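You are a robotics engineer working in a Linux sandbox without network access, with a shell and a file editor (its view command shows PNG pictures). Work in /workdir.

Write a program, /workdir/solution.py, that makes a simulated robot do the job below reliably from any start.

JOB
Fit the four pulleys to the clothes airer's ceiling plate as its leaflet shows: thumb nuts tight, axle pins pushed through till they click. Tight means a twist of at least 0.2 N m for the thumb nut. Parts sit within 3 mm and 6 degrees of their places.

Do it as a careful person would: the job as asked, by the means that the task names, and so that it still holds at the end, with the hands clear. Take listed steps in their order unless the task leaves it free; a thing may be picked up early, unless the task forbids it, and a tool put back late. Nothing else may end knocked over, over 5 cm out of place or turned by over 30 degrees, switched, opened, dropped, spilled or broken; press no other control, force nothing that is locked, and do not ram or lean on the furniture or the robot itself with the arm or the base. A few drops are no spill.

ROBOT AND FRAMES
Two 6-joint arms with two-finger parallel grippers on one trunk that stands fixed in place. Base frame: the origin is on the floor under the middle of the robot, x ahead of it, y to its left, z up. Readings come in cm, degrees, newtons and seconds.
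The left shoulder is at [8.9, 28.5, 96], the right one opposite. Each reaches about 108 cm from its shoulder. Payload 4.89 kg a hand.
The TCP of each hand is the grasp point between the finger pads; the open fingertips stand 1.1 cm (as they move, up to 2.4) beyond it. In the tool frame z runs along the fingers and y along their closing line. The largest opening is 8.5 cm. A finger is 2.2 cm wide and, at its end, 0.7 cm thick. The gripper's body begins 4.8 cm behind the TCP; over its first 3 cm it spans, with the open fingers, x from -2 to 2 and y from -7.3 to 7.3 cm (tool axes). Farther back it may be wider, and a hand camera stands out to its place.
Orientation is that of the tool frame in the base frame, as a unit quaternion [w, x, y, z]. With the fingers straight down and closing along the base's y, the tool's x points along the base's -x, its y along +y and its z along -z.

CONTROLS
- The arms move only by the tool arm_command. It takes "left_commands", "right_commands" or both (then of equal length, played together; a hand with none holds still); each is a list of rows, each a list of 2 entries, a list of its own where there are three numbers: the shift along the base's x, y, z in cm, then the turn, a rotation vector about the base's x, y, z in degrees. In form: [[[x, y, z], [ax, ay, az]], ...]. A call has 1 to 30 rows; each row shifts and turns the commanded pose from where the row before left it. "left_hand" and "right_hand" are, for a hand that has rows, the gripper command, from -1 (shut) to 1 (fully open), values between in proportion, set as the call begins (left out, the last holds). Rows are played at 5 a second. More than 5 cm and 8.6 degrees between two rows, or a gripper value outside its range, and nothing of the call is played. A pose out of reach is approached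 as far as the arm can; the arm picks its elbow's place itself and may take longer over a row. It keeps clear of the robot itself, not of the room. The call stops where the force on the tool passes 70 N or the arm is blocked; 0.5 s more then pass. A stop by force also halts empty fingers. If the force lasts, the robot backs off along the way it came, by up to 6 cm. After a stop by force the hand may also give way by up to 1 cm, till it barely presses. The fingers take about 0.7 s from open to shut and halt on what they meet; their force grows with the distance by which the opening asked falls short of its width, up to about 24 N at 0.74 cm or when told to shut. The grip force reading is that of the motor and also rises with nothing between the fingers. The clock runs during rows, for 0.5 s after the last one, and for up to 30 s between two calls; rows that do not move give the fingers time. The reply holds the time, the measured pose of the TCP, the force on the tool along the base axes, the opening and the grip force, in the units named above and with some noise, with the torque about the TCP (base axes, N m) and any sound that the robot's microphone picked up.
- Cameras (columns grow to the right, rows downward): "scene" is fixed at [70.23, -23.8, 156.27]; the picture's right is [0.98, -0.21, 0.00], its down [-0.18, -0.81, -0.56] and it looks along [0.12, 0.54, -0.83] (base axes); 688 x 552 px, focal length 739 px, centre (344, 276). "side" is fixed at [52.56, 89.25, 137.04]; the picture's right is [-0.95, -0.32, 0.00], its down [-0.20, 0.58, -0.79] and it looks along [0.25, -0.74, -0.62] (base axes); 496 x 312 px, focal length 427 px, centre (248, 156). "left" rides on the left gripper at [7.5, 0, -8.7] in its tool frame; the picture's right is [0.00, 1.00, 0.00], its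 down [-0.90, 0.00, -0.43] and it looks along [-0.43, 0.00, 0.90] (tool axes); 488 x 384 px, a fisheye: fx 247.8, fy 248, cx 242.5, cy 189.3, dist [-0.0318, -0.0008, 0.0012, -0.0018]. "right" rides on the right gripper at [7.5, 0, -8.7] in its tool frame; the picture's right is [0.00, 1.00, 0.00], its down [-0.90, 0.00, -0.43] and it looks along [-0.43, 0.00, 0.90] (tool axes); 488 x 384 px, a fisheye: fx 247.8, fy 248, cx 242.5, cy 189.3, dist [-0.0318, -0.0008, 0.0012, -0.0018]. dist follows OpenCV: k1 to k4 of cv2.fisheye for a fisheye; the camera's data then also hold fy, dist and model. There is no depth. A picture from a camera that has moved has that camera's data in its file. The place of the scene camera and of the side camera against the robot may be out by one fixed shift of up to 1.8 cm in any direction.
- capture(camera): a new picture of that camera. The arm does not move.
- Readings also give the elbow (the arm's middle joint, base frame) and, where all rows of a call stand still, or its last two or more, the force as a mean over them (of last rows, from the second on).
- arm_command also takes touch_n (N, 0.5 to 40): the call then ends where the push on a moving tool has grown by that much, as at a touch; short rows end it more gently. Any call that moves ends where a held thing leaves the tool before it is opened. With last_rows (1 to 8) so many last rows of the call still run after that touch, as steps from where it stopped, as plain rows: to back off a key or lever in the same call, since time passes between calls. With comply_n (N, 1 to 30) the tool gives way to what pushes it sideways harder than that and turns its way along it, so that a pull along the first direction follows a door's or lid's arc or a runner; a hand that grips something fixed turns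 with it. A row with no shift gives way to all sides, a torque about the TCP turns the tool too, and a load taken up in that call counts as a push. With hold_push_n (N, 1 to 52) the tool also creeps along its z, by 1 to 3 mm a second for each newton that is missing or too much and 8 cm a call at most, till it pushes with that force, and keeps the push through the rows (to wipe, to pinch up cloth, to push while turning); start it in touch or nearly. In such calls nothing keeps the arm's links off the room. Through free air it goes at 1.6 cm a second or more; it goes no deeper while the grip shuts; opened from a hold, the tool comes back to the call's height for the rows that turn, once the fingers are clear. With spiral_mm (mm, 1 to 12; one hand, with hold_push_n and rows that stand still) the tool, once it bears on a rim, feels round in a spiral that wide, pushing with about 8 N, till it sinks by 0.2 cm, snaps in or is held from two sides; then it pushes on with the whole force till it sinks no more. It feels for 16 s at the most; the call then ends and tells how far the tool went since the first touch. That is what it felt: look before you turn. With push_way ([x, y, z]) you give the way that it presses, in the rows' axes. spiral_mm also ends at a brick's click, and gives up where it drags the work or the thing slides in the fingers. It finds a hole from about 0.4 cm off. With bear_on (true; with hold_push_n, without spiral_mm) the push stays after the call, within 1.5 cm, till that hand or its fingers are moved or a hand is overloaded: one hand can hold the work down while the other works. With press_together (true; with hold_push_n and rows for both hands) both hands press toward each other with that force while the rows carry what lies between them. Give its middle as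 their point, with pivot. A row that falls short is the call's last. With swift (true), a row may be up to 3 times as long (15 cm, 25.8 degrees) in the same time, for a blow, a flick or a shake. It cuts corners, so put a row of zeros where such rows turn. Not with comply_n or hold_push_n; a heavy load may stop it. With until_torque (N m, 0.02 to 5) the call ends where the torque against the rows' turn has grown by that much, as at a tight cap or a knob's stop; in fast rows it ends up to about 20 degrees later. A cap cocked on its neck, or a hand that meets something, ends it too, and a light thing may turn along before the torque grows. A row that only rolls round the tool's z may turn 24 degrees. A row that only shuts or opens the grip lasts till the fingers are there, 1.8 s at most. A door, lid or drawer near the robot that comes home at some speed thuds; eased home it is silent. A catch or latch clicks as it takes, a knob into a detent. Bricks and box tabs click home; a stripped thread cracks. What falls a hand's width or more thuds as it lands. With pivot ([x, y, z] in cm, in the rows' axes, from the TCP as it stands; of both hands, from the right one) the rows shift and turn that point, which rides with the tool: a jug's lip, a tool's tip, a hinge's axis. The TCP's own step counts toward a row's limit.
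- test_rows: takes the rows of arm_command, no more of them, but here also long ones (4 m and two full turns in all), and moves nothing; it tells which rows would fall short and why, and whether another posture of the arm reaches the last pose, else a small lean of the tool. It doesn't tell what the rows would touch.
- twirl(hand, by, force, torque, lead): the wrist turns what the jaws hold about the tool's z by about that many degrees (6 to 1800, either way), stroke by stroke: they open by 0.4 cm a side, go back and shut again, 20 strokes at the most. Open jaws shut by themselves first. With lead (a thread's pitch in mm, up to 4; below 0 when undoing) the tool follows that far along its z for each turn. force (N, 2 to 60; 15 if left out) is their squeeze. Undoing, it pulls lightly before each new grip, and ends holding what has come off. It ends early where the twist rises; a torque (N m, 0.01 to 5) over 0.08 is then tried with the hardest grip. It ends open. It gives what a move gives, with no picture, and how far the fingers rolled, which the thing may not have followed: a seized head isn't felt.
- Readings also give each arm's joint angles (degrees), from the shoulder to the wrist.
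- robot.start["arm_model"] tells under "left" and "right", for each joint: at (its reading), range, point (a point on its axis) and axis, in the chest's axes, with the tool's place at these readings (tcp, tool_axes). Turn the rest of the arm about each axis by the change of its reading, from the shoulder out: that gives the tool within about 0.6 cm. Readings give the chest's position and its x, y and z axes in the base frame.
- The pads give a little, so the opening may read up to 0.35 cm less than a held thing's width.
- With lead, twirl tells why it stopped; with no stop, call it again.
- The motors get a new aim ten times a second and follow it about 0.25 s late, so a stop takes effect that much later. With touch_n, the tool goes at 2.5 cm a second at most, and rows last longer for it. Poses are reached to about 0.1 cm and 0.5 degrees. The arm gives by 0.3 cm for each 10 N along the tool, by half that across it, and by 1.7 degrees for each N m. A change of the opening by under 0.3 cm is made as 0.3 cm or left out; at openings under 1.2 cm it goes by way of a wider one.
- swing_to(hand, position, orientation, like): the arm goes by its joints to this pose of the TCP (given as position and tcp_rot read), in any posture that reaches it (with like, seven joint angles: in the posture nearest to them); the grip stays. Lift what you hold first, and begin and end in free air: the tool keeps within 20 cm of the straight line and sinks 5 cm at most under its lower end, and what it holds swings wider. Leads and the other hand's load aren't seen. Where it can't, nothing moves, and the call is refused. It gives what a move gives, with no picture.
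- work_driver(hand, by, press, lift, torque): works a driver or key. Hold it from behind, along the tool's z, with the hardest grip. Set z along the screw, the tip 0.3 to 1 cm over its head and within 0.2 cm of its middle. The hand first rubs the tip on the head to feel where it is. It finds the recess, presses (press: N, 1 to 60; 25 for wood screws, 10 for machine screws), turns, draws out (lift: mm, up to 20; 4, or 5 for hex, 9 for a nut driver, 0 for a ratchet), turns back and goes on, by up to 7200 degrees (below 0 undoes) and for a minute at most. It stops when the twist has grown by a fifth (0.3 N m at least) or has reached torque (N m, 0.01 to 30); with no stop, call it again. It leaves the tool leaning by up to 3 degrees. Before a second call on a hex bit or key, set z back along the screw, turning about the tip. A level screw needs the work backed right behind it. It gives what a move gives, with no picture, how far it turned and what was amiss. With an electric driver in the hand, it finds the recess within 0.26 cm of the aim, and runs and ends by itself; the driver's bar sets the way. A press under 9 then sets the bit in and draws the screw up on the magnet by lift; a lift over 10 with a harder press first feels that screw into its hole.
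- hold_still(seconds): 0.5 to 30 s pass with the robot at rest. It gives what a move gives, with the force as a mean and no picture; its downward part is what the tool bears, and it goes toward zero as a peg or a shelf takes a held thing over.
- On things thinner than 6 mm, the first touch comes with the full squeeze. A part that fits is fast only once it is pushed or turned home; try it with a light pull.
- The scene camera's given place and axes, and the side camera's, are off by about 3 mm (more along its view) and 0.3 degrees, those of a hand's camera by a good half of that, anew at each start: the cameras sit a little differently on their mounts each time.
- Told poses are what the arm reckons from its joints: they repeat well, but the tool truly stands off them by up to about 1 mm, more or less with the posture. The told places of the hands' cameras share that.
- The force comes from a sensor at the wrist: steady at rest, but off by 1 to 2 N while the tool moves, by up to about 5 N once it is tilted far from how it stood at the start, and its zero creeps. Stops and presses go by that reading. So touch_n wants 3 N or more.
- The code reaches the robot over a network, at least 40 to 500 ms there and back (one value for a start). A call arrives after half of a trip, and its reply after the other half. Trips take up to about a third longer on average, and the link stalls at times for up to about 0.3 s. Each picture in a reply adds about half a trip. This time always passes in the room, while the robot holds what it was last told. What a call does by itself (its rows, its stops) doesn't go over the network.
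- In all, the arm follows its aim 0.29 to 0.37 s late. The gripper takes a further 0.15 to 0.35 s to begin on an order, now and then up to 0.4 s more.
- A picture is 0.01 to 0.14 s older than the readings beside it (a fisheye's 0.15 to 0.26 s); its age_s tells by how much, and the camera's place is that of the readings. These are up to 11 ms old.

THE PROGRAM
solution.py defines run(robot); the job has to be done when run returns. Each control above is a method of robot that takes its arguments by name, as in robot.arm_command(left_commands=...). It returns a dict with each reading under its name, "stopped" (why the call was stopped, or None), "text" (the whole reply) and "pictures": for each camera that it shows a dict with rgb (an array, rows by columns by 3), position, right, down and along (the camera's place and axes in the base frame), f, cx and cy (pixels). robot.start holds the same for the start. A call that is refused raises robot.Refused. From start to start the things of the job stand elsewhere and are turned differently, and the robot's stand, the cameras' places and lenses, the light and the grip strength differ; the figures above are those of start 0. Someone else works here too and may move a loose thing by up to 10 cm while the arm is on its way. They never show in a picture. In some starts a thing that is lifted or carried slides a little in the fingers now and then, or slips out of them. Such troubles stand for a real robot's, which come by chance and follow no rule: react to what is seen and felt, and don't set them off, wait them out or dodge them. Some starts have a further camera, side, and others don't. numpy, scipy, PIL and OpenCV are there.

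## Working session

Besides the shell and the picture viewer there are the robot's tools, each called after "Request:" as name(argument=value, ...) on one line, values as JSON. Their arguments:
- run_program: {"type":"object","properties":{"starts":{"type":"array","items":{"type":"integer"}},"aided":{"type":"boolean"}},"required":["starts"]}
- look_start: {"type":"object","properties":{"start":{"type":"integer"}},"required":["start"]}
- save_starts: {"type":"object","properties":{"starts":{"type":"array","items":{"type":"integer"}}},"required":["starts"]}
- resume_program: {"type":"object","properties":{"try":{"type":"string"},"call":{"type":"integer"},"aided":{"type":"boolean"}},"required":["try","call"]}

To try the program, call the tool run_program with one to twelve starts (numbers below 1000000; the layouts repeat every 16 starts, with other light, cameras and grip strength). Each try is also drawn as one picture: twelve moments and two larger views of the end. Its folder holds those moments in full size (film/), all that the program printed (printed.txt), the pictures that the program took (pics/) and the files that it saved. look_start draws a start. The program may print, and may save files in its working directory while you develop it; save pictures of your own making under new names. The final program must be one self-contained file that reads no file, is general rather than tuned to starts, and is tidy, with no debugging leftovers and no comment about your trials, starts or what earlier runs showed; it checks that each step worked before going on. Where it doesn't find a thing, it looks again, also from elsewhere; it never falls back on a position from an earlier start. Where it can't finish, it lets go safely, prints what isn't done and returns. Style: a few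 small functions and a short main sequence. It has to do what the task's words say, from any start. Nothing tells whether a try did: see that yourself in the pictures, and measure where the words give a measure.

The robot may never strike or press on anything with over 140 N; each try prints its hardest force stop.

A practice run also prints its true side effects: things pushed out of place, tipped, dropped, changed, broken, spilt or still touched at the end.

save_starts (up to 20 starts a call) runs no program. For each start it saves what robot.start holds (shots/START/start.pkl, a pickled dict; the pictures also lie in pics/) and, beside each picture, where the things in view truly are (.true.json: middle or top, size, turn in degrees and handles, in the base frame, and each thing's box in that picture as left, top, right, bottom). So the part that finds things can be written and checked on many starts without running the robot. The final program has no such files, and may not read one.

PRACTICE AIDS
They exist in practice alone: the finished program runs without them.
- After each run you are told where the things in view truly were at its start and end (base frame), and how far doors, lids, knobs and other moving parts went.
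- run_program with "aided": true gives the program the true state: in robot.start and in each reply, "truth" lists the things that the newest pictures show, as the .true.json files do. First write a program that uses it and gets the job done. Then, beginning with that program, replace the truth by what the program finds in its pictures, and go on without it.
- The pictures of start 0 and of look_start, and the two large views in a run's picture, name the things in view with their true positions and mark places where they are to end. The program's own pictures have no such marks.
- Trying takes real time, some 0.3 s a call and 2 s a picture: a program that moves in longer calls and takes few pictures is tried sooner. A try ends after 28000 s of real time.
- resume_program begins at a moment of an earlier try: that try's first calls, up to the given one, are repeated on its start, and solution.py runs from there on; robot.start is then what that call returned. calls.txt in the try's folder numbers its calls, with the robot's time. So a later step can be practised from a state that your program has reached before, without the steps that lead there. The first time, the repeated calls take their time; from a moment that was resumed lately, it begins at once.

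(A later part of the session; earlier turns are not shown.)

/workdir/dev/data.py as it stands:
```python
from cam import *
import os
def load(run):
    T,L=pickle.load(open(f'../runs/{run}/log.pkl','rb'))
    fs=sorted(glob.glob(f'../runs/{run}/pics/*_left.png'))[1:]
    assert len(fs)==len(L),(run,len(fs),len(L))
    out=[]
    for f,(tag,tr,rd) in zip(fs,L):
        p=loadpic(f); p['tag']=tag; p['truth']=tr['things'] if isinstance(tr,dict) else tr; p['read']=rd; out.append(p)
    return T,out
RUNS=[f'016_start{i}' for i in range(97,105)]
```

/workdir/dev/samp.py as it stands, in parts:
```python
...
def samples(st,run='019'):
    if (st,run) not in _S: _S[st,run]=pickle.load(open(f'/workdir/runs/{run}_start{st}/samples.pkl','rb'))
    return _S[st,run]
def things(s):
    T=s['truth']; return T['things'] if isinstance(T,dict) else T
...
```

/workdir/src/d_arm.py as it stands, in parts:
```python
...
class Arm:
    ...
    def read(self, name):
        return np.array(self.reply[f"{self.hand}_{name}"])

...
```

```bash
cd /workdir/runs; sed -n 175,230p 018_start213/log.txt | cut -c1-200; for s in 224 225; do echo == $s; awk '/STEP tighten/,/STEP drop/' 019_start$s/log.txt | cut -c1-170 | head -110; done
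```

```text
  819.5 # 384 STEP tighten thumb nut 1
  819.5 # 384 SETBACK tighten a pose is out of reach None
  823.6 # 386 SETBACK tighten a pose is out of reach None
  826.7 # 388 SETBACK tighten a pose is out of reach None
  829.9 # 390 SETBACK tighten a pose is out of reach None
== 224
  198.9 #  89 STEP tighten
  202.2 #  91 plate [78.44 26.28 72.54] 4.40 1.00
  210.7 #  96   pinch [81.6  15.74 75.43] [ 1.4  0.7 -0.7]
  212.2 #  97   twist 0.19 -82.13 [-0.1 -0.9  1.3] 23.4
  213.8 #  98   twist 0.16 -94.30 [4.3 0.4 0.7] 24.0
  215.4 #  99   twist 0.12 -106.26 [4.2 0.1 0.9] 23.9
  227.6 # 106   pinch [81.59 15.74 75.5 ] [0.3 0.2 2.3]
  229.2 # 107   twist 0.27 -82.13 [3.  0.2 1. ] 23.5
  230.7 # 108   twist 0.17 -94.46 [4.1 0.5 0. ] 24.3
  232.3 # 109   twist 0.02 -106.58 [ 3.7 -0.8  0.6] 24.0
  241.9 # 114   pinch [81.65 15.65 75.53] [ 1.5 -2.2 -0.5]
  243.4 # 115   twist 0.22 -81.97 [-1.4 -0.5  1.5] 23.8
  245.0 # 116   twist 0.21 -94.30 [-1.  -1.3  1. ] 24.0
  246.6 # 117   twist 0.00 -106.26 [-2.1 -0.4  0.7] 23.6
  257.6 # 123   pinch [81.61 15.73 75.47] [-0.1 -0.8  1.9]
  259.2 # 124   twist 0.22 -82.30 [-1.7 -1.1  0.8] 23.6
  260.8 # 125   twist 0.20 -94.13 [-0.2 -0.8  0.8] 24.1
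  262.5 # 126   twist 0.01 -106.42 [4.  0.1 0.9] 24.3
  265.9 # 128 SETBACK tighten the thumb nut does not get tight None
  271.9 # 133 plate [78.44 26.28 72.54] 4.39 1.00
  279.1 # 137   pinch [81.6  15.75 75.45] [-1.5 -0.7  1. ]
  280.7 # 138   twist 0.19 -82.46 [-1.3 -0.8  0.9] 23.9
  282.3 # 139   twist 0.17 -94.13 [2.6 2.  0.5] 23.8
  283.9 # 140   twist 0.07 -106.26 [ 3.3 -0.1  0.4] 24.0
  295.9 # 147   pinch [81.6  15.71 75.45] [0.7 0.2 2.9]
  297.5 # 148   twist 0.20 -82.30 [3.6 1.1 0.4] 24.2
  299.1 # 149   twist 0.20 -93.97 [ 5.2 -0.7  0.2] 24.2
  300.7 # 150   twist 0.10 -106.10 [4.9 0.  0.8] 23.7
  311.9 # 156   pinch [81.64 15.66 75.46] [1.4 1.  1.6]
  313.5 # 157   twist 0.15 -82.13 [3.1 1.1 1. ] 23.9
  315.1 # 158   twist 0.21 -94.21 [ 3.9 -0.2 -0.4] 23.7
  316.7 # 159   twist 0.08 -106.26 [4.7 0.4 0.5] 23.5
  325.9 # 164   pinch [81.59 15.76 75.49] [2.1 0.3 0.7]
  327.4 # 165   twist 0.13 -82.30 [-1.2 -2.   0.1] 23.8
  329.0 # 166   twist 0.21 -94.30 [-1.5  0.2  0.2] 23.5
  330.6 # 167   twist 0.09 -106.42 [-0.3 -0.1  0.1] 24.1
  334.0 # 169 SETBACK tighten the thumb nut does not get tight None
  337.8 # 172 STEP free
  344.0 # 174 STEP wheel
  348.8 # 176   spot wheel [79.87 47.41 74.54] -1.05 1.94
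  348.8 # 176   spot wheel [84.85 47.21 74.54] -3.78 1.92
  348.8 # 176   spot wheel [74.97 47.67 74.54] -1.37 1.75
  348.8 # 176   spot wheel [69.8  47.79 74.54] -2.87 1.53
  353.8 # 178 take wheel [79.87 47.41 76.24] [ 0.02 -0.03 -0.03] [ 0.4 -0.8  0.5]
  356.3 # 180    TRUE gripped wheel [ 0.03  0.02 -0.14] yaw -0.95 tilt 90 [72.5, 76.2]
  363.5 # 184 plate [78.36 26.26 72.6 ] 4.45 0.93
  363.5 # 184 held wheel [-0.01  0.03 -0.  ] 0.76
  363.5 # 184    TRUE held wheel [ 0.1   0.12 -0.18] yaw -1.56 tilt 90 [77.5, 81.3]
  370.4 # 187   lower [-0.02  0.02  0.07] [0.9 0.6 0.8] True
  373.9 # 190 plate [78.37 26.28 72.6 ] 4.46 0.99
  373.9 # 190    TRUE placed wheel [ 0.04  0.06 -0.14] yaw -0.46 tilt 90 [73.1, 76.8]
  373.9 # 190 STEP hold
  376.5 # 192 plate [78.42 26.34 72.54] 4.44 1.00
  388.0 # 197 hold [ 0.01  0.02 -0.2 ] [0.4 0.3 1.4]
  389.6 # 198   hold [ 0.01  0.02 -0.21] [-3.6 -3.2 13.3]
  391.4 # 199   hold [-0.    0.01 -0.21] [-6.1 -6.3 27.6]
  392.9 # 200   hold [-0.04 -0.   -0.22] [-2.4 -3.9 35.1]
  394.0 # 201   hold [-0.04 -0.01 -0.22] [-2.8 -2.  36.7]
  394.0 # 201 STEP pin
  396.2 # 203   spot axle pin [64.5  21.97 73.64] 2.79 1.68
  396.2 # 203   spot axle pin [64.31 26.96 73.64] 5.78 1.46
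  396.2 # 203   spot axle pin [66.3  32.6  73.64] 92.30 1.45
  403.7 # 206 take axle pin [64.2  21.96 75.47] [ 0.03 -0.05 -0.03] [0.9 0.5 0.4]
  405.5 # 208    TRUE gripped axle pin [ 0.07  5.   -0.14] yaw -0.79 tilt 90 [72.8, 74.2]
  407.5 # 210 held axle pin [-0.07  0.01  0.  ] 0.62
  407.5 # 210    TRUE held axle pin [ 0.12  4.97 -7.06] yaw -0.79 tilt 90 [72.8, 74.2]
  411.2 # 213 plate [67.82 12.72 72.34] -0.51 0.15
  411.2 # 213 SETBACK insert_pin the plate is not to be seen None
  417.8 # 218   spot axle pin [64.28 26.97 73.64] 2.60 1.54
  417.8 # 218   spot axle pin [64.11 31.99 73.64] 5.18 1.48
  425.8 # 222 take axle pin [63.98 26.95 75.47] [0.04 0.02 0.04] [ 0.6 -0.3  1. ]
  427.5 # 224    TRUE gripped axle pin [ 0.05  0.05 -0.14] yaw 0.40 tilt 90 [72.8, 74.2]
  429.6 # 226 held axle pin [0.02 0.   0.  ] 0.65
  429.6 # 226    TRUE held axle pin [ 0.01  0.02 -0.11] yaw 0.40 tilt 90 [79.8, 81.2]
  433.5 # 229 plate [68.09 13.35 72.73] 1.21 0.18
  433.5 # 229 SETBACK insert_pin the plate is not to be seen None
  438.1 # 232 STEP click
  442.1 # 234 plate [78.39 26.31 72.58] 4.47 0.89
  447.9 # 237   squeeze 4.48 0.7 [-0.2 -0.7  3.2] False
  449.5 # 238   squeeze 4.01 0.4 [-1.  -0.6  4.5] False
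  455.9 # 239   squeeze 1.63 23.9 [14.6 -0.1  8.8] False
  457.5 # 240   squeeze 1.63 23.6 [14.5 -0.1  9. ] False
  461.7 # 243    TRUE clicked axle pin [-1.99  2.93 -2.4 ] yaw -59.47 tilt 90 [71.8, 73.6]
  461.7 # 243 SETBACK click_pin the axle pin did not click home None
  467.9 # 248 plate [78.39 26.32 72.57] 4.42 0.87
  475.2 # 252   squeeze 4.56 0.3 [ 0.7 -0.2  2.7] False
  476.8 # 253   squeeze 4.08 0.6 [ 0.  -0.9  5.2] False
  483.2 # 254   squeeze 1.63 23.9 [14.4  0.4  8.3] False
  484.8 # 255   squeeze 1.63 23.3 [14.5  0.1  8.6] False
  489.0 # 258    TRUE clicked axle pin [-1.98  2.91 -2.4 ] yaw -59.42 tilt 90 [71.8, 73.6]
  489.0 # 258 SETBACK click_pin the axle pin did not click home None
  493.2 # 261 STEP free
  499.5 # 263 STEP drop
== 225
  190.9 # 102 STEP tighten
  193.2 # 104 plate [81.84 17.92 72.45] -5.03 1.00
  201.2 # 109   pinch [83.77 14.06 75.34] [-1.9 -0.6  1.7]
  202.5 # 110   twist 0.17 -91.62 [-3.2  0.   0.5] 38.2
  203.9 # 111   twist 0.38 -103.07 [-3.6 -0.9 -0.3] 38.1
  207.2 # 114    TRUE twisted thumb nut [-0.18  0.15 -0.68] yaw 124.00 tilt 0 [72.7, 74.1]
  207.2 # 114 STEP free
  212.9 # 116 STEP wheel
  217.4 # 118   spot wheel [77.25 46.73 74.48] 0.06 1.66
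  217.4 # 118   spot wheel [72.24 46.58 74.48] 0.50 1.59
  217.4 # 118   spot wheel [67.39 46.52 74.48] -0.82 1.52
  217.4 # 118   spot wheel [82.27 46.85 74.48] 0.41 1.44
  222.2 # 121 take wheel [77.25 46.73 76.18] [ 0.01 -0.01  0.04] [0. 0. 0.]
  223.7 # 123    TRUE gripped wheel [-0.05 -0.02 -0.08] yaw 0.94 tilt 90 [72.5, 76.3]
  229.0 # 127 plate [81.74 17.99 72.52] -4.95 0.88
  229.0 # 127 held wheel [ 0.05 -0.04 -0.  ] 0.83
  229.0 # 127    TRUE held wheel [-0.03  0.01 -0.12] yaw 0.99 tilt 90 [77.5, 81.3]
  236.0 # 131   lower [-0.   -0.06  0.04] [-0.2 -0.3  3.9] False
  238.9 # 134 plate [81.77 17.99 72.52] -4.85 0.95
  238.9 # 134    TRUE placed wheel [-0.13 -0.01 -0.08] yaw 0.85 tilt 90 [73.0, 76.8]
  238.9 # 134 STEP hold
  240.9 # 136 plate [81.79 17.99 72.47] -4.86 1.00
  249.4 # 140 hold [ 0.04 -0.03 -0.1 ] [ 0.4 -0.3  1. ]
  250.8 # 141   hold [ 0.07 -0.   -0.11] [-5.3 -4.4 13.5]
  252.3 # 142   hold [ 0.05 -0.02 -0.12] [-6.7 -5.9 29. ]
  253.5 # 143   hold [ 0.03 -0.03 -0.12] [-2.3 -2.8 35.2]
  254.5 # 144   hold [ 0.03 -0.04 -0.12] [-1.6  0.  38.1]
  254.5 # 144 STEP pin
  257.4 # 146   spot axle pin [70.73 21.08 73.58] 2.92 1.84
  257.4 # 146   spot axle pin [70.24 31.07 73.58] 3.32 1.56
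  257.4 # 146   spot axle pin [70.49 26.05 73.58] 4.86 1.56
  262.9 # 149 take axle pin [70.43 21.06 75.41] [-0.02 -0.07  0.05] [-0.4 -0.4 -0.1]
  264.5 # 151    TRUE gripped axle pin [-0.15  5.05 -0.08] yaw 0.08 tilt 90 [72.8, 74.2]
  266.0 # 153 held axle pin [-0.01 -0.11  0.  ] 0.74
  266.0 # 153    TRUE held axle pin [-0.08  5.07 -6.95] yaw 0.08 tilt 90 [72.8, 74.2]
  269.1 # 156 plate [81.7  18.02 72.49] -4.66 0.81
  269.1 # 156    TRUE hover axle pin [-5.03 11.72 -0.55] yaw 7.79 tilt 90 [72.8, 74.2]
  270.4 # 157   pin 3.11 [0. 0. 0.] [-3.11 -0.04  0.03]
  271.6 # 158   pin 2.90 [-0.22  0.28 -0.2 ] [-2.9  -0.1  -0.01]
  272.8 # 159   pin 2.60 [-0.1  -0.01 -0.3 ] [-2.6  -0.04 -0.03]
  273.9 # 160   pin 2.50 [-3.24 -0.87  1.7 ] [-2.5  -0.06  0.05]
  275.1 # 161   pin 2.14 [-0.28 -0.22 -0.4 ] [-2.14 -0.09  0.05]
  276.3 # 162   pin 1.91 [-0.89 -1.38  0.9 ] [-1.91 -0.06  0.06]
  277.4 # 163   pin 1.74 [-2.97 -0.44  1.4 ] [-1.74 -0.14  0.1 ]
  278.6 # 164   pin 1.48 [-2.73 -0.93  0.4 ] [-1.48 -0.11  0.09]
  279.8 # 165   pin 1.24 [-2.52 -1.11  0.7 ] [-1.24 -0.11  0.1 ]
  280.9 # 166   pin 1.07 [-3.94 -0.92  1.2 ] [-1.07 -0.09  0.11]
  282.1 # 167   pin 0.92 [-8.51  1.01  2.6 ] [-0.92 -0.13  0.11]
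  283.5 # 168   pin 0.79 [-10.61   0.94   0.6 ] [-0.79 -0.07  0.1 ]
  284.6 # 169   pin 0.53 [-11.74   2.45   1.  ] [-0.53  0.03  0.12]
  288.3 # 173    TRUE inserted axle pin [-7.99 10.84 -1.54] yaw 7.66 tilt 90 [72.8, 74.2]
  288.3 # 173 STEP click
  292.2 # 175 plate [82.19 18.04 72.49] -6.33 0.93
  297.3 # 178   squeeze 4.57 0.2 [-1.3 -0.3 -0.4] False
  298.7 # 179   squeeze 4.25 7.6 [-11.    1.    5.1] False
  304.8 # 180    HEARD : snap
  304.8 # 180   squeeze 3.17 37.8 [-4.5  1.   8.5] : snap
  306.2 # 181   squeeze 3.17 37.7 [-4.2  1.   8.7] False
  309.9 # 184    TRUE clicked axle pin [-8.68 10.45 -1.54] yaw 9.33 tilt 90 [72.8, 74.2]
  309.9 # 184 SETBACK click_pin the axle pin did not click home None
  314.7 # 189 plate [82.47 18.07 72.48] -7.34 0.95
  321.9 # 194   squeeze 4.57 0.0 [-0.5 -0.1  0.1] False
  323.2 # 195   squeeze 4.03 0.1 [-1.3  0.2  2.9] False
  329.4 # 196   squeeze 3.17 37.7 [-9.8  2.2  9.3] False
  330.8 # 197   squeeze 3.17 37.6 [-10.    2.2   9.6] False
  334.6 # 200    TRUE clicked axle pin [-9.08 10.19 -1.54] yaw 10.34 tilt 90 [72.8, 74.2]
  334.6 # 200 SETBACK click_pin the axle pin did not click home None
  338.7 # 203 STEP free
  344.2 # 205 STEP drop
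```

```bash
cd /workdir/runs; for s in 224 225 226 227 228 229 230 231 232 233 234 235; do echo == $s; grep -h "TRUE run down\|TRUE twisted\|  twist" 019_start$s/log.txt | cut -c1-120 | head -7; grep -h "stroke" 019_start$s/log.txt | tail -2| cut -c1-140; done; grep -l until_torque 0*/solution.py | tr '\n' ' '; grep -n "until_torque\|twirl" 016_start100/solution.py 015_start0/solution.py 017_start208/solution.py
```

```text
== 224
  176.8 #  79    TRUE run down thumb nut [-0.01  0.01 -0.74] yaw -169.00 tilt 0 [72.7, 74.1]
  212.2 #  97   twist 0.19 -82.13 [-0.1 -0.9  1.3] 23.4
  213.8 #  98   twist 0.16 -94.30 [4.3 0.4 0.7] 24.0
  215.4 #  99   twist 0.12 -106.26 [4.2 0.1 0.9] 23.9
  229.2 # 107   twist 0.27 -82.13 [3.  0.2 1. ] 23.5
  230.7 # 108   twist 0.17 -94.46 [4.1 0.5 0. ] 24.3
  232.3 # 109   twist 0.02 -106.58 [ 3.7 -0.8  0.6] 24.0
  166.2 #  73   stroke 2163.70 False [81.64 15.66 75.55] [-0.2 -0.4  0.3] [ 0.05  0.06 -0.08]
  173.4 #  76   stroke 2166.90 False [81.63 15.66 75.55] [0.7 0.7 0.3] [-0.08  0.12 -0.06]
== 225
  170.4 #  91    TRUE run down thumb nut [-0.1   0.1  -0.68] yaw 137.00 tilt 0 [72.7, 74.1]
  202.5 # 110   twist 0.17 -91.62 [-3.2  0.   0.5] 38.2
  203.9 # 111   twist 0.38 -103.07 [-3.6 -0.9 -0.3] 38.1
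  207.2 # 114    TRUE twisted thumb nut [-0.18  0.15 -0.68] yaw 124.00 tilt 0 [72.7, 74.1]
  160.9 #  85   stroke 2161.40 False [83.74 14.26 75.43] [-0.8 -0.4 -0.1] [ 0.03  0.02 -0.08]
  167.4 #  88   stroke 2165.10 False [83.73 14.3  75.61] [-0.4 -0.5  0.3] [ 0.11 -0.06 -0.11]
== 226
  191.1 #  81    TRUE run down thumb nut [-0.03 -0.02 -0.68] yaw -51.00 tilt 0 [72.7, 74.1]
  227.4 #  98   twist 0.24 -85.38 [-2.7  1.   1.5] 32.3
  229.1 #  99   twist 0.12 -97.70 [-2.3 -0.8  0.5] 32.9
  230.8 # 100   twist 0.26 -108.96 [-2.1  1.6  1.1] 32.5
  245.4 # 108   twist 0.31 -85.06 [-1.8  0.9  0.4] 32.9
  249.1 # 111    TRUE twisted thumb nut [-0.04  0.03 -0.68] yaw -66.00 tilt 0 [72.7, 74.1]
  179.9 #  75   stroke 2167.50 False [85.09  7.71 75.47] [-0.1  0.3  0.5] [-0.05 -0.01 -0.16]
  187.5 #  78   stroke 2169.60 False [85.08  7.77 75.59] [0.7 0.8 0.4] [-0.1   0.05 -0.1 ]
== 227
  165.9 #  84    TRUE run down thumb nut [-0.06 -0.1  -0.55] yaw -37.00 tilt 0 [72.7, 74.1]
  198.9 # 103   twist 0.26 -86.19 [0.7 1.2 0.1] 34.5
  200.3 # 104   twist 0.38 -97.79 [ 3.2  0.6 -0.3] 34.7
  203.5 # 107    TRUE twisted thumb nut [-0.01 -0.08 -0.55] yaw -47.00 tilt 0 [72.7, 74.1]
  156.1 #  78   stroke 2163.10 False [88.6  28.22 75.29] [ 1.6 -0.7 -0.5] [ 0.02  0.14 -0.11]
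  162.9 #  81   stroke 2168.90 False [88.61 28.2  75.39] [1.1 0.6 0.2] [-0.03  0.09 -0.17]
== 228
  178.3 #  86    TRUE run down thumb nut [ 0.06 -0.06 -0.48] yaw -103.00 tilt 0 [72.7, 74.1]
  210.4 # 103   twist 0.04 -83.84 [3.1 2.1 1.6] 28.0
  211.9 # 104   twist 0.22 -95.19 [3.9 0.  0.7] 28.4
  213.4 # 105   twist 0.27 -106.93 [ 4.8 -0.5  0.9] 27.3
  226.9 # 113   twist 0.16 -83.35 [ 3.  -0.1  1.2] 28.0
  228.5 # 114   twist 0.06 -95.59 [4.3 0.  0.5] 27.8
  230.0 # 115   twist 0.27 -106.83 [ 3.9 -0.3  0.4] 27.9
  168.3 #  80   stroke 2163.70 False [82.01 21.47 75.27] [-0.2  0.3  0.7] [-0.02  0.03 -0.11]
  174.9 #  83   stroke 2168.90 False [82.01 21.47 75.33] [-0.1  1.1  1.4] [-0.01  0.03 -0.11]
== 229
  176.2 #  84    TRUE run down thumb nut [ 0.01  0.02 -0.64] yaw -142.00 tilt 0 [72.7, 74.1]
  205.8 # 100   twist 0.17 -84.41 [-2.5  0.8  0.8] 32.3
  207.2 # 101   twist 0.30 -95.91 [-0.1 -1.5 -0.1] 31.7
  208.6 # 102   twist 0.13 -107.98 [0.4 1.1 0.6] 31.9
  223.0 # 110   twist -0.06 -84.49 [ 0.2 -2.4  0.9] 31.9
  224.5 # 111   twist 0.33 -96.08 [-1.8 -0.8  0.6] 31.6
  227.5 # 114    TRUE twisted thumb nut [-0.07  0.02 -0.64] yaw -164.00 tilt 0 [72.7, 74.1]
  166.5 #  78   stroke 2160.60 False [78.55 15.09 75.41] [-0.1 -0.6 -0.1] [ 0.06  0.14 -0.04]
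  173.1 #  81   stroke 2168.30 False [78.55 15.1  75.53] [0.4 0.  0.2] [-0.01  0.09 -0.08]
== 230
  178.7 #  85    TRUE run down thumb nut [-0.04 -0.05 -0.57] yaw 85.00 tilt 0 [72.7, 74.1]
  212.2 # 102   twist 0.15 -90.73 [-1.7 -0.9  1.1] 28.6
  213.7 # 103   twist 0.25 -102.34 [1.  2.6 0.1] 29.0
  216.0 # 104   twist 0.09 -114.65 [-0.2 -3.3  0. ] 28.5
  227.9 # 110   twist 0.07 -91.13 [-1.5 -1.3  0.1] 29.6
  229.5 # 111   twist 0.26 -102.59 [ 2.9  0.8 -0.5] 29.1
  231.1 # 112   twist 0.17 -114.59 [3.2 0.  0.5] 28.8
  168.3 #  79   stroke 2166.20 False [84.   31.84 75.33] [-0.2 -0.1 -0.5] [ 0.    0.05 -0.09]
  175.5 #  82   stroke 2169.00 False [83.99 31.85 75.42] [ 0.8 -0.1  0. ] [ 0.01  0.05 -0.06]
== 231
  155.8 #  85    TRUE run down thumb nut [ 0.04 -0.06 -0.57] yaw 12.00 tilt 0 [72.7, 74.1]
  185.3 # 104   twist 0.19 -80.43 [-2.9 -0.2  3.6] 28.4
  186.6 # 105   twist 0.22 -92.43 [-2.8 -0.5  2.4] 28.6
  187.8 # 106   twist 0.10 -104.54 [-2.8 -0.5  0.5] 28.2
  197.8 # 113   twist 0.18 -80.99 [1.1 1.9 0.8] 29.3
  199.1 # 114   twist 0.20 -92.75 [ 1.1 -1.6  0.7] 28.8
  200.3 # 115   twist 0.07 -104.63 [-0.6  0.9  1. ] 28.9
  146.6 #  79   stroke 2164.10 False [82.89 18.68 75.37] [ 0.2 -0.6  0.7] [ 0.05  0.03 -0.08]
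  153.1 #  82   stroke 2168.00 False [82.84 18.7  75.34] [ 0.  -0.3  1.2] [ 0.13  0.   -0.08]
== 232
  183.1 #  85    TRUE run down thumb nut [-0.09  0.   -0.65] yaw 126.00 tilt 0 [72.7, 74.1]
  216.9 # 102   twist 0.41 -85.54 [-3.2 -0.2  0.1] 34.4
  220.4 # 105    TRUE twisted thumb nut [-0.13 -0.   -0.65] yaw 114.00 tilt 0 [72.7, 74.1]
  172.7 #  79   stroke 2169.70 False [78.88 22.86 75.42] [-1.1  1.   0.2] [-0.05  0.05 -0.13]
  179.8 #  82   stroke 2171.60 False [78.87 22.88 75.54] [ 0.8  1.2 -0.3] [-0.16 -0.02 -0.12]
== 233
  175.9 #  83    TRUE run down thumb nut [ 0.    0.08 -0.56] yaw -161.00 tilt 0 [72.7, 74.1]
  204.8 #  98   twist 0.21 -75.71 [-3.7 -1.8  1.1] 36.8
  206.3 #  99   twist 0.06 -87.89 [-4.  -1.2  0.3] 36.6
  207.7 # 100   twist 0.34 -99.33 [-2.2  2.   0. ] 36.4
  211.2 # 103    TRUE twisted thumb nut [-0.06  0.15 -0.56] yaw -171.00 tilt 0 [72.7, 74.1]
  166.1 #  77   stroke 2163.00 False [78.4  20.46 75.26] [ 0.6 -0.5  0. ] [0.07 0.13 0.  ]
  172.8 #  80   stroke 2164.10 False [78.37 20.47 75.39] [ 0.8 -0.6 -0.2] [ 0.18  0.1  -0.11]
== 234
  164.8 #  88    TRUE run down thumb nut [ 0.07  0.1  -0.56] yaw 26.00 tilt 0 [72.7, 74.1]
  195.0 # 106   twist 0.25 -86.92 [-4.9 -1.7  1.1] 42.7
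  196.4 # 107   twist 0.46 -98.60 [-1.7 -1.1 -0.1] 42.7
  199.2 # 110    TRUE twisted thumb nut [-0.03  0.1  -0.56] yaw 8.00 tilt 0 [72.7, 74.1]
  155.5 #  82   stroke 2162.80 False [73.96 14.4  75.39] [-0.3  0.1 -0.7] [ 0.15  0.   -0.08]
  162.0 #  85   stroke 2165.70 False [73.95 14.38 75.42] [ 0.2 -0.4 -0.3] [ 0.04  0.06 -0.07]
== 235
  170.2 #  83    TRUE run down thumb nut [ 0.02 -0.04 -0.55] yaw 57.00 tilt 0 [72.7, 74.1]
  199.1 #  98   twist 0.12 -85.06 [-1.5 -0.8  1.4] 22.2
  200.6 #  99   twist 0.25 -96.49 [-0.6 -0.8  1.4] 21.8
  202.0 # 100   twist 0.15 -108.80 [-0.6  0.   1. ] 21.9
  214.5 # 108   twist 0.08 -85.06 [-0.8 -0.5  1.1] 22.0
  216.1 # 109   twist 0.16 -96.65 [2.6 1.3 0.3] 21.7
  217.5 # 110   twist 0.16 -108.55 [3.2 0.9 0.4] 21.7
  160.4 #  77   stroke 2162.50 False [79.1  38.17 75.34] [0.  0.4 0.3] [-0.08  0.03 -0.1 ]
  167.2 #  80   stroke 2165.30 False [79.1  38.16 75.47] [0.  0.  0.9] [-0.02  0.03 -0.08]
005_start0/solution.py 006_start0/solution.py 010_start0/solution.py 011_start0/solution.py 017_start208/solution.py 017_start210/solution.py 017_start213/solution.py 018_start208/solution.py 018_start210/solution.py 018_start211/solution.py 018_start213/solution.py 019_start224/solution.py 019_start225/solution.py 019_start226/solution.py 019_start227/solution.py 019_start228/solution.py 019_start229/solution.py 019_start230/solution.py 019_start231/solution.py 019_start232/solution.py 019_start233/solution.py 019_start234/solution.py 019_start235/solution.py 017_start208/solution.py:764:                    until_torque=0.1)
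017_start208/solution.py:786:        roll(arm, -60, 4, until_torque=0.33)
```

```bash
cd /workdir/runs; for d in 016_start*; do echo == $d; grep -h -i "tight\|twist" $d/log.txt | cut -c1-160 | head -8; done; cat 018_start213/printed.txt | head -30; tail -5 018_start213/calls.txt | cut -c1-300
```

```text
== 016_start100
== 016_start101
== 016_start102
== 016_start103
== 016_start104
== 016_start97
== 016_start98
== 016_start99
Stopped: a pose is out of reach. Not done: tighten thumb nut 1, tighten thumb nut 2, tighten thumb nut 3, tighten thumb nut 4, free the plate, set wheel 1, set wheel 2, set wheel 3, set wheel 4, hold the plate, insert axle pin 1, click axle pin 1, insert axle pin 2, click axle pin 2, free the plate, hold the plate, insert axle pin 3, click axle pin 3, insert axle pin 4, click axle pin 4, free the plate, draw back
END 832.6 ['164 put_on the yoke did not go down into its place None', '820 tighten a pose is out of reach None', '824 tighten a pose is out of reach None', '827 tighten a pose is out of reach None', '830 tighten a pose is out of reach None']
388 826.7 s arm_command
389 828.4 s arm_command
390 829.9 s arm_command
391 831.5 s arm_command
392 832.6 s arm_commandgrep: 016_start100/log.txt: No such file or directory
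grep: 016_start101/log.txt: No such file or directory
grep: 016_start102/log.txt: No such file or directory
grep: 016_start103/log.txt: No such file or directory
grep: 016_start104/log.txt: No such file or directory
grep: 016_start97/log.txt: No such file or directory
grep: 016_start98/log.txt: No such file or directory
grep: 016_start99/log.txt: No such file or directory
```

```bash
cd /workdir/runs; for s in 208 210 213; do awk '/STEP tighten/,/STEP free/' 017_start$s/log.txt | cut -c1-170 | head -24; done; cd ../dev; cat samp.py | head -40; python - <<'E'
exec(open('/workdir/dev/samp.py').read().split("if __name__")[0])
for st in range(224,236):
    S=samples(st); out=[]
    for s in S:
        for t in things(s):
            if 'nut' in t['name'] and abs(t['foot_top_z'][0]-72.7)<0.06: out.append(t['yaw'])
    print(st,sorted(set(out)))
E
```

```text
import pickle,glob,numpy as np,cv2,sys
exec(open('/workdir/dev/vis.py').read())
_S={}
def samples(st,run='019'):
    if (st,run) not in _S: _S[st,run]=pickle.load(open(f'/workdir/runs/{run}_start{st}/samples.pkl','rb'))
    return _S[st,run]
def things(s):
    T=s['truth']; return T['things'] if isinstance(T,dict) else T
def sview(s): return View(s['picture'],s['width'],s['mount'])
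def dropped(st,i):
    S=samples(st); s=S[i]; w=s['extra']['where']
    old=[t['centre'] for t in things(S[i-1]) if s['part'] in t['name'] and t['centre'][2]<77]
    c=[t for t in things(s) if s['part'] in t['name']]
    new=[t for t in c if all(np.linalg.norm(np.subtract(t['centre'],o))>0.25 for o in old)] or c
    return min(new,key=lambda t:np.linalg.norm(w[:2]-t['centre'][:2]))
def crop(img,px,r=50,k=2):
    M=np.float32([[k,0,k*(r-px[0])+(k-1)/2],[0,k,k*(r-px[1])+(k-1)/2]])
    return cv2.warpAffine(img,M,(2*r*k,2*r*k),flags=cv2.INTER_CUBIC)
def sheet(tiles,cols,name):
    while len(tiles)%cols: tiles.append(np.zeros_like(tiles[0]))
    cv2.imwrite(f'/workdir/v/{name}.png',np.vstack([np.hstack(tiles[i:i+cols]) for i in range(0,len(tiles),cols)])[:,:,::-1])
if __name__=='__main__':
    tiles=[]
    for key in sys.argv[1:]:
        st,i=key.split('.'); st=200+int(st); i=int(i); t=dropped(st,i)
        for s in samples(st)[i:i+3]:
            im=crop(s['picture']['rgb'],sview(s).pixels(np.array(t['centre'])),52).copy(); cv2.putText(im,key,(2,12),0,0.45,(255,255,0)); tiles.append(im)
    sheet(tiles,6,'s')
224 [171.0, 173.0]
225 [121.0]
226 [-65.0, -64.0]
227 [-49.0, -48.0]
228 [-118.0, -116.0]
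229 [-165.0]
230 [61.0, 62.0, 64.0]
231 [-9.0]
232 [114.0]
233 [-171.0, -169.0, -168.0]
234 [7.0]
235 [35.0, 36.0, 38.0]
```

View /workdir/start0/pics/000_scene.png

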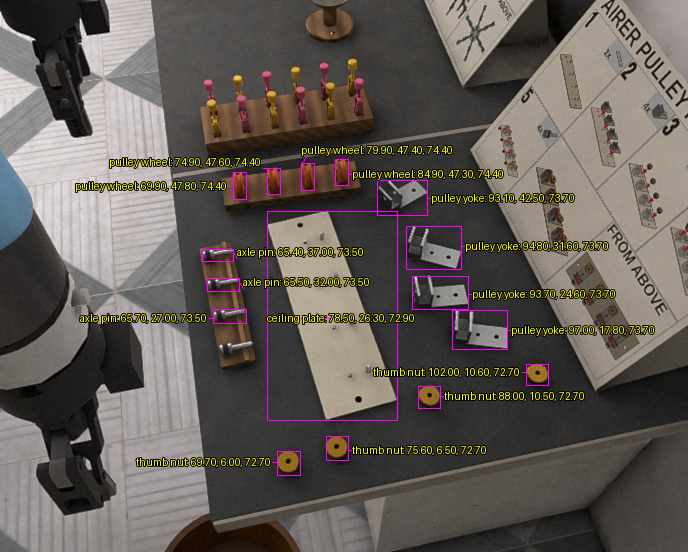

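```bash
cd /workdir; ls shots | head -30 | tr '\n' ' '; python - <<'E'
import json,glob
f=glob.glob('/workdir/shots/0/pics/*scene*.true.json')[0]
T=json.load(open(f)); T=T['things'] if isinstance(T,dict) else T
for t in T: print({k:v for k,v in t.items() if k not in('box',)})
E
```

```text
0 1 10 11 12 13 14 15 2 3 4 5 6 7 8 9 {'name': 'ceiling plate', 'centre': [78.5, 26.3, 72.9], 'size': [31.0, 9.0, 1.9], 'yaw': -86.0, 'tilt': 0, 'foot_top_z': [72.0, 73.9]}
{'name': 'pulley yoke', 'centre': [93.1, 42.5, 73.7], 'size': [3.0, 3.4, 7.0], 'yaw': -67.0, 'tilt': 90, 'foot_top_z': [72.0, 75.4]}
{'name': 'pulley wheel', 'centre': [69.9, 47.8, 74.4], 'size': [3.7, 3.7, 1.3], 'yaw': -92.0, 'tilt': 90, 'foot_top_z': [72.5, 76.2]}
{'name': 'pulley yoke', 'centre': [94.8, 31.6, 73.7], 'size': [3.0, 3.4, 7.0], 'yaw': -120.0, 'tilt': 90, 'foot_top_z': [72.0, 75.4]}
{'name': 'pulley wheel', 'centre': [74.9, 47.6, 74.4], 'size': [3.7, 3.7, 1.3], 'yaw': -92.0, 'tilt': 90, 'foot_top_z': [72.5, 76.2]}
{'name': 'pulley yoke', 'centre': [93.7, 24.6, 73.7], 'size': [3.0, 3.4, 7.0], 'yaw': -96.0, 'tilt': 90, 'foot_top_z': [72.0, 75.4]}
{'name': 'pulley wheel', 'centre': [79.9, 47.4, 74.4], 'size': [3.7, 3.7, 1.3], 'yaw': -92.0, 'tilt': 90, 'foot_top_z': [72.5, 76.2]}
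{'name': 'pulley yoke', 'centre': [97.0, 17.8, 73.7], 'size': [3.0, 3.4, 7.0], 'yaw': -110.0, 'tilt': 90, 'foot_top_z': [72.0, 75.4]}
{'name': 'pulley wheel', 'centre': [84.9, 47.3, 74.4], 'size': [3.7, 3.7, 1.3], 'yaw': -92.0, 'tilt': 90, 'foot_top_z': [72.5, 76.2]}
{'name': 'thumb nut', 'centre': [88.0, 10.5, 72.7], 'size': [2.6, 2.6, 1.4], 'yaw': 164.0, 'tilt': 0, 'foot_top_z': [72.0, 73.4]}
{'name': 'axle pin', 'centre': [65.4, 37.0, 73.5], 'size': [1.4, 1.4, 4.2], 'yaw': -88.0, 'tilt': 90, 'foot_top_z': [72.8, 74.2]}
{'name': 'thumb nut', 'centre': [102.0, 10.6, 72.7], 'size': [2.6, 2.6, 1.4], 'yaw': -117.0, 'tilt': 0, 'foot_top_z': [72.0, 73.4]}
{'name': 'axle pin', 'centre': [65.5, 32.0, 73.5], 'size': [1.4, 1.4, 4.2], 'yaw': -88.0, 'tilt': 90, 'foot_top_z': [72.8, 74.2]}
{'name': 'thumb nut', 'centre': [69.7, 6.0, 72.7], 'size': [2.6, 2.6, 1.4], 'yaw': -36.0, 'tilt': 0, 'foot_top_z': [72.0, 73.4]}
{'name': 'axle pin', 'centre': [65.7, 27.0, 73.5], 'size': [1.4, 1.4, 4.2], 'yaw': -88.0, 'tilt': 90, 'foot_top_z': [72.8, 74.2]}
{'name': 'thumb nut', 'centre': [75.6, 6.5, 72.7], 'size': [2.6, 2.6, 1.4], 'yaw': 133.0, 'tilt': 0, 'foot_top_z': [72.0, 73.4]}
```

```bash
cd /workdir; python - <<'E'
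import cv2,json,numpy as np,pickle
s=pickle.load(open('shots/0/start.pkl','rb')); im=s['pictures']['scene']['rgb']
c=im[150:380,185:385]; c=cv2.resize(c,None,fx=4,fy=4,interpolation=cv2.INTER_CUBIC); c=(255*(c/255)**0.7).astype(np.uint8)
p=s['pictures']['scene']
def px(P):
    q=np.array(P)-p['position']; z=q@p['along']; return (np.array([q@p['right'],q@p['down']])/z*p['f']+[p['cx'],p['cy']])
T=json.load(open([f for f in __import__('glob').glob('shots/0/pics/*scene*.true.json')][0])); T=T['things'] if isinstance(T,dict) else T
t=[t for t in T if 'wheel' in t['name']][0]; off=(np.array(t['box'][:2])+t['box'][2:])/2-px(t['centre']); print(off)
def box(o,yaw,x0,x1,y0,y1,z):
    R=cv2.Rodrigues(np.array([0,0,np.radians(yaw)]))[0]
    pts=[(px(np.r_[o,z]+R@[x,y,0])+off-[185,150]+.5)*4 for x,y in((x0,y0),(x1,y0),(x1,y1),(x0,y1))]
    cv2.polylines(c,[np.int32(pts)],True,(0,255,0))
box([77.4,47.5],-2,-10,10,-2.5,2.5,73.5)
box([65.6-1.37,29.5],2,0.5,4.3,-10,10,73.2)
cv2.imwrite('v/s.png',c[:,:,::-1])
E
```

```text
[ 1.93654118 -3.48198789]
```

View /workdir/v/s.png

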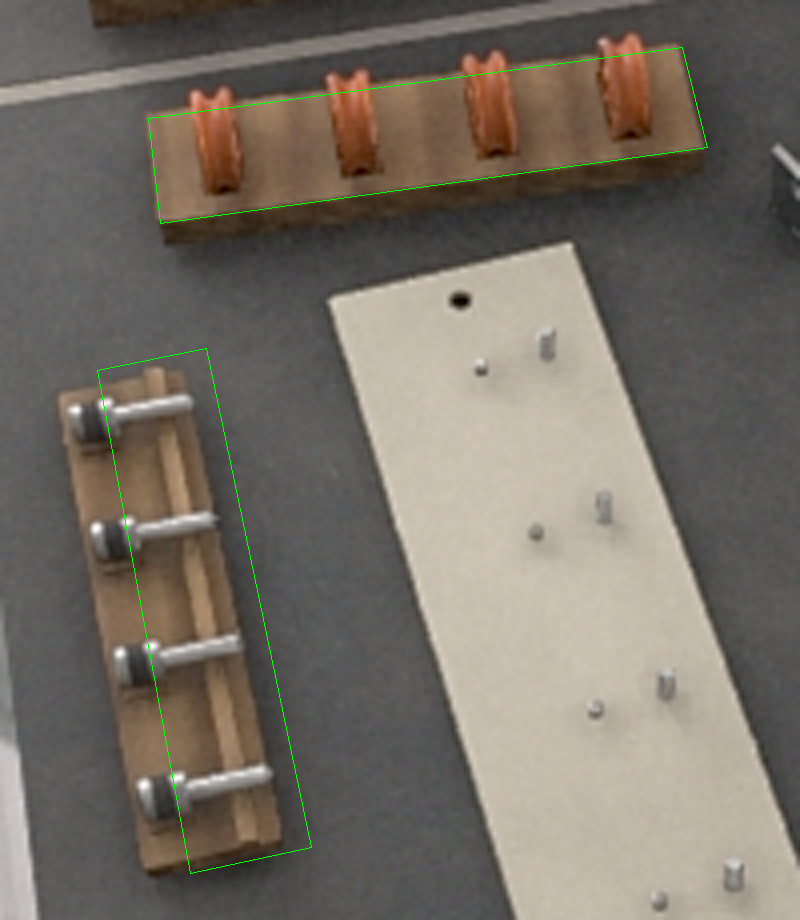

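```bash
cd /workdir/runs; for d in 019_start* 018_start*; do echo -n "$d "; awk '/STEP (survey|find)/{f=1;next} /STEP/{if(f)exit} f&&/spot/{n=$0; sub(/.*spot /,"",n); split(n,a," "); k=a[1]; s[k]=s[k]" "$NF} END{for(k in s) printf "%s:%s |",k,s[k]; print ""}' $d/log.txt; done; for s in 224 225 226 227 228 229 230 231 232 233 234 235; do echo "$s $(grep STATION 019_start$s/log.txt | awk '{print $NF}') $(grep -c 'SETBACK insert' 019_start$s/log.txt) $(grep -h '  pin ' 019_start$s/log.txt | sed 's/.*pin //; s/\[ */[/' | awk '{printf "%s%s ", $1, $2}')  $(grep -h squeeze 019_start$s/log.txt | head -4 | sed 's/.*squeeze //' | awk '{printf "%s/%s ", $1, $2}')"; done
```

```text
019_start224 yoke: 1.92 1.83 1.81 1.67 |wheel: 1.82 1.81 1.80 1.77 |axle: 1.84 1.84 1.84 1.83 1.73 1.53 1.41 |thumb: 1.85 1.84 1.80 1.75 |
019_start225 yoke: 1.87 1.86 1.83 1.81 |wheel: 1.82 1.77 1.67 1.67 |axle: 1.83 1.83 1.82 1.79 1.61 1.58 1.41 |thumb: 1.86 1.85 1.84 1.82 |
019_start226 yoke: 1.85 1.84 1.78 1.73 |wheel: 1.92 1.91 1.86 1.77 |axle: 1.87 1.85 1.84 1.83 1.48 |thumb: 1.89 1.84 1.84 1.77 |
019_start227 yoke: 1.83 1.79 1.77 1.74 |wheel: 1.90 1.83 1.79 1.70 |axle: 1.91 1.88 1.86 1.84 1.57 1.56 |thumb: 1.88 1.87 1.83 1.82 |
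019_start228 yoke: 1.90 1.79 1.79 1.73 |wheel: 1.87 1.87 1.82 1.62 |axle: 1.88 1.88 1.86 1.86 1.47 |thumb: 1.79 1.78 1.74 1.69 |
019_start229 yoke: 1.92 1.87 1.80 1.77 |wheel: 1.81 1.80 1.80 1.79 |axle: 1.86 1.86 1.85 1.82 1.52 |thumb: 1.84 1.79 1.71 1.64 |
019_start230 yoke: 1.85 1.80 1.78 1.76 |wheel: 1.74 1.71 1.68 1.64 |axle: 1.87 1.85 1.84 1.83 |thumb: 1.95 1.81 1.80 1.79 |
019_start231 yoke: 1.89 1.83 1.82 1.80 |wheel: 1.84 1.82 1.80 1.74 |axle: 1.83 1.83 1.82 1.82 1.58 1.53 1.52 |thumb: 1.89 1.88 1.85 1.84 |
019_start232 yoke: 1.89 1.84 1.83 1.81 |wheel: 1.87 1.85 1.81 1.75 |axle: 1.85 1.84 1.81 1.76 1.42 1.40 |thumb: 1.87 1.83 1.79 1.78 |
019_start233 yoke: 1.90 1.89 1.88 1.81 |wheel: 1.81 1.79 1.78 1.68 |axle: 1.78 1.71 1.66 1.62 1.50 |thumb: 1.82 1.79 1.78 1.76 |
019_start234 yoke: 1.89 1.77 1.72 1.58 |wheel: 1.87 1.77 1.74 1.53 |axle: 1.83 1.80 1.76 1.76 1.61 1.53 1.47 |thumb: 1.80 1.80 1.73 |
019_start235 yoke: 1.92 1.82 1.77 1.74 |wheel: 1.71 1.60 |axle: 1.83 1.83 1.78 1.71 1.42 |thumb: 1.84 1.77 1.74 1.74 |
018_start208 yoke: 1.92 1.82 1.82 1.70 |wheel: 1.83 1.73 1.72 1.70 |axle: 1.81 1.78 1.77 1.75 1.71 1.61 |thumb: 1.82 1.80 1.80 1.72 |
018_start210 yoke: 1.87 1.83 1.80 1.72 |wheel: 1.89 1.83 1.82 1.75 |axle: 1.86 1.85 1.83 1.82 1.44 |thumb: 1.89 1.84 1.79 1.69 |
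018_start211 yoke: 1.85 1.85 1.81 1.80 |wheel: 1.87 1.82 1.80 1.75 |axle: 1.90 1.86 1.82 1.81 1.59 1.58 1.48 |thumb: 1.90 1.86 1.85 1.81 |
018_start213 yoke: 1.94 1.87 1.78 1.75 |wheel: 1.78 1.72 1.69 1.49 |axle: 1.76 1.71 1.68 1.67 1.53 1.41 |thumb: 1.83 1.79 1.68 1.57 |
224 -10.80 2   4.48/0.7 4.01/0.4 1.63/23.9 1.63/23.6 
225 -3.60 0 3.11[0. 2.90[-0.22 2.60[-0.1 2.50[-3.24 2.14[-0.28 1.91[-0.89 1.74[-2.97 1.48[-2.73 1.24[-2.52 1.07[-3.94 0.92[-8.51 0.79[-10.61 0.53[-11.74   4.57/0.2 4.25/7.6 3.17/37.8 3.17/37.7 
226 -10.80 2   4.56/0.0 4.05/0.9 2.17/32.9 2.13/32.1 
227 10.80 0 3.08[0. 2.85[0.3 2.60[-0.1 2.25[-0.4 2.05[-0.3 1.86[-1.9 1.71[-4.6 1.37[-2. 1.13[-3.6 1.03[-7.7 0.87[-9.6 0.66[-10.8 0.43[-11.51   4.56/1.0 4.22/7.4 3.15/34.3 3.15/34.7 
228 3.60 0 3.11[0. 2.88[0.21 2.60[0.39 2.35[0.09 2.18[0.08 1.97[-1.65 1.82[-3.03 1.50[-2.16 1.22[-2.47 1.08[-6.21 0.96[-9.71 0.59[-5.92   4.6/1.2 4.24/7.0 3.16/27.9 3.16/28.1 
229 3.60 0 3.12[0. 2.88[-0.09 2.65[-0.31 2.39[-0. 2.27[-3.06 1.88[-0.32 1.70[-1.52 1.51[-3.42 1.18[-2.81 0.96[-2.91 0.78[-6.99 0.71[-10.09 0.57[-13.01   4.56/0.7 4.15/3.4 3.16/31.4 3.16/31.7 
230 3.60 0 3.08[0. 2.88[0.21 2.66[-0.7 2.45[-0.05 2.18[-0.21 1.91[0.15 1.72[-3.32 1.47[-2.49 1.24[-2.19 1.07[-4.89 0.94[-9.62 0.75[-12.96 0.47[-9.77   4.55/0.3 4.28/6.6 3.15/28.3 3.15/29.3 
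231 -10.80 2   4.56/0.1 4.1/0.5 2.15/28.6 2.15/29.0 
232 3.60 0 3.14[0. 2.97[-0.2 2.67[-0.1 2.65[-7.8 2.12[-0.1 1.92[-2.4 1.81[-4.5 1.41[-1.7 1.23[-4. 1.10[-7.6 1.00[-11.7 0.79[-12.7 0.37[-6.5   4.55/0.1 4.03/0.2 3.15/33.5 3.15/33.6 
233 -3.60 2   4.56/0.0 4.03/0.0 2.21/36.8 2.21/36.1 
234 -3.60 0 3.12[0. 2.90[0.1 2.63[0.4 2.44[-3.09 2.19[-0.09 1.90[-1.89 1.72[-2.39 1.55[-4.69 1.25[-2.3 1.02[-2.4 0.84[-7.59 0.74[-11.19 0.53[-10.79   4.54/0.9 4.21/6.5 3.17/43.1 3.17/43.1 
235 10.80 0 3.11[0. 2.87[-0.37 2.58[-0.88 2.49[-3.97 2.13[0.01 1.89[-0.19 1.74[-2.88 1.47[-2.78 1.26[-3.29 1.06[-4.19 0.94[-9.51 0.73[-10.17 0.58[-10.44   4.52/1.1 4.28/5.7 3.2/22.0 3.2/21.2 
```

```bash
cd /workdir/dev; cat vis.py; echo ----; cat t8.py; ls ../runs/019_start235/pics | head -24 | tr '\n' ' '; ls ../runs/019_start235/pics | wc -l; head -3 ../runs/019_start235/log.txt
```

```text
import glob,json,pickle,time,sys
for f in ('a_geom','b_shapes','c_vision'): exec(open(f'/workdir/src/{f}.py').read())
np.set_printoptions(suppress=True,linewidth=200,precision=2)
from data import load,RUNS
from cam import grid,loadpic
def view(p,mount=np.zeros(6),gap=None):
    v=View(p,p['read']['left_width'] if gap is None else gap,mount); v.pic=p; return v
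def draw(v,outline,pose,size=None,out=300,gam=.7):
    rows=outline_at(outline,pose,v.eye); u=v.pixels(rows[:,:3]); ok=v.shows(u)
    c=((u.max(0)+u.min(0))/2); size=size or int(np.ptp(u,axis=0).max()+24); k=out/size
    M=np.array([[k,0,out/2-k*c[0]],[0,k,out/2-k*c[1]]])
    im=(255*(v.pic['rgb'][:,:,::-1]/255.)**gam).astype(np.uint8)
    o=cv2.warpAffine(im,M,(out,out),flags=cv2.INTER_CUBIC)
    for p,g in zip(u@M[:,:2].T+M[:,2],ok): cv2.circle(o,(int(p[0]*16),int(p[1]*16)),18,(0,255,0) if g else (0,0,255),-1,cv2.LINE_AA,4)
    return o
def tpose(t):
    c=np.array(t['centre']); n=t['name']
    if 'plate' in n: return frame([c[0],c[1],72.4],turn((t['yaw']+90)*Z))
    R=turn((t['yaw']+90)*Z)
    if 'yoke' in n: return frame(np.r_[c[:2],72]-2.475*R[:,0],R)
    if 'nut' in n: return frame(c)
    if 'wheel' in n: return frame(c,R)
    if 'pin' in n: return frame(c-1.37*R[:,0],R)
def tool(p):
    q=p['read']['left_tcp_rot']; return frame(p['read']['left_position'],Rotation.from_quat([*q[1:],q[0]]).as_matrix())
----
from vis import *
for f in ('d_arm','e_bench','f_handle','g_job'): exec(open(f'/workdir/src/{f}.py').read())
M=pickle.load(open('mounts.pkl','rb')); LG=[]
def log(*a): LG.append(a)
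class R: pass
for r in RUNS:
    T,P=load(r); mount,pl=M[r]; b=Bench(); b.plate=pl if '101' not in r else pl@frame(rotation=turn(180*Z))
    V=[view(p,mount) for p in P if p['tag']=='survey']; out=[]
    for part in PARTS:
        LG.clear(); b.loose[part]=b.spot(V,part,BENCH,36); b.laid_out[part]=b.loose[part][:4]
        tr=[tpose(t) for t in T if part.name in t['name']]
        out.append(' '.join(f"{l[4]:.2f}{'' if min(norm(l[2]-at(t)) for t in tr)<.8 else '!'}" for l in LG))
    print(r[-3:],' | '.join(out)); out=[]
    for part,tag in zip(PARTS,('yoke','nut','wheel','pin')):
        b.loose[part]=b.loose[part][:4]
        for p in [p for p in P if p['tag']==tag][:2]:
            v=view(p,mount); tr=[tpose(t) for t in T if part.name in t['name']]; t=min(tr,key=lambda t:norm(v.pixels(at(t))-[242,180]))
            LG.clear(); b.spot([v],part,at(t),12)
            out.append(' '.join(f"{l[4]:.2f}{'*' if norm(l[2]-at(t))<.3 else '' if min(norm(l[2]-at(t)) for t in tr)<.8 else '!'}" for l in LG))
    print('     ',' | '.join(out))
    rb=R(); rb.start=pickle.load(open(f'../shots/{int(r[9:])%16}/start.pkl','rb')); L=Arm(rb,'left'); out=[]; t0=time.time()
    for part in PARTS:
        for pose in b.loose[part]:
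            w=plan_grip(L,b,part,pose,b.home(part,-10.8))
            out.append('None' if w is None else '%d/%d'%(yaw_and_lean(w[0])[0],round(norm(yaw_and_lean(w[0])[1]))))
    print('     ',out,round(time.time()-t0,1))
000_left.json 000_left.png 000_right.json 000_right.png 000_scene.json 000_scene.png 000_side.json 000_side.png 004_left.json 004_left.png 006_left.json 006_left.png 008_left.json 008_left.png 011_left.json 011_left.png 013_left.json 013_left.png 016_left.json 016_left.png 018_left.json 018_left.png 021_left.json 021_left.png 224
    0.0 #   0 STATION 10.80
    2.6 #   1 STEP survey
   26.2 #  17 calibrated [77.11 27.27 72.35] 1.46 0.99 [ 0.03  0.07 -0.15 -0.27  0.02 -0.26] [1.02 0.03]
```

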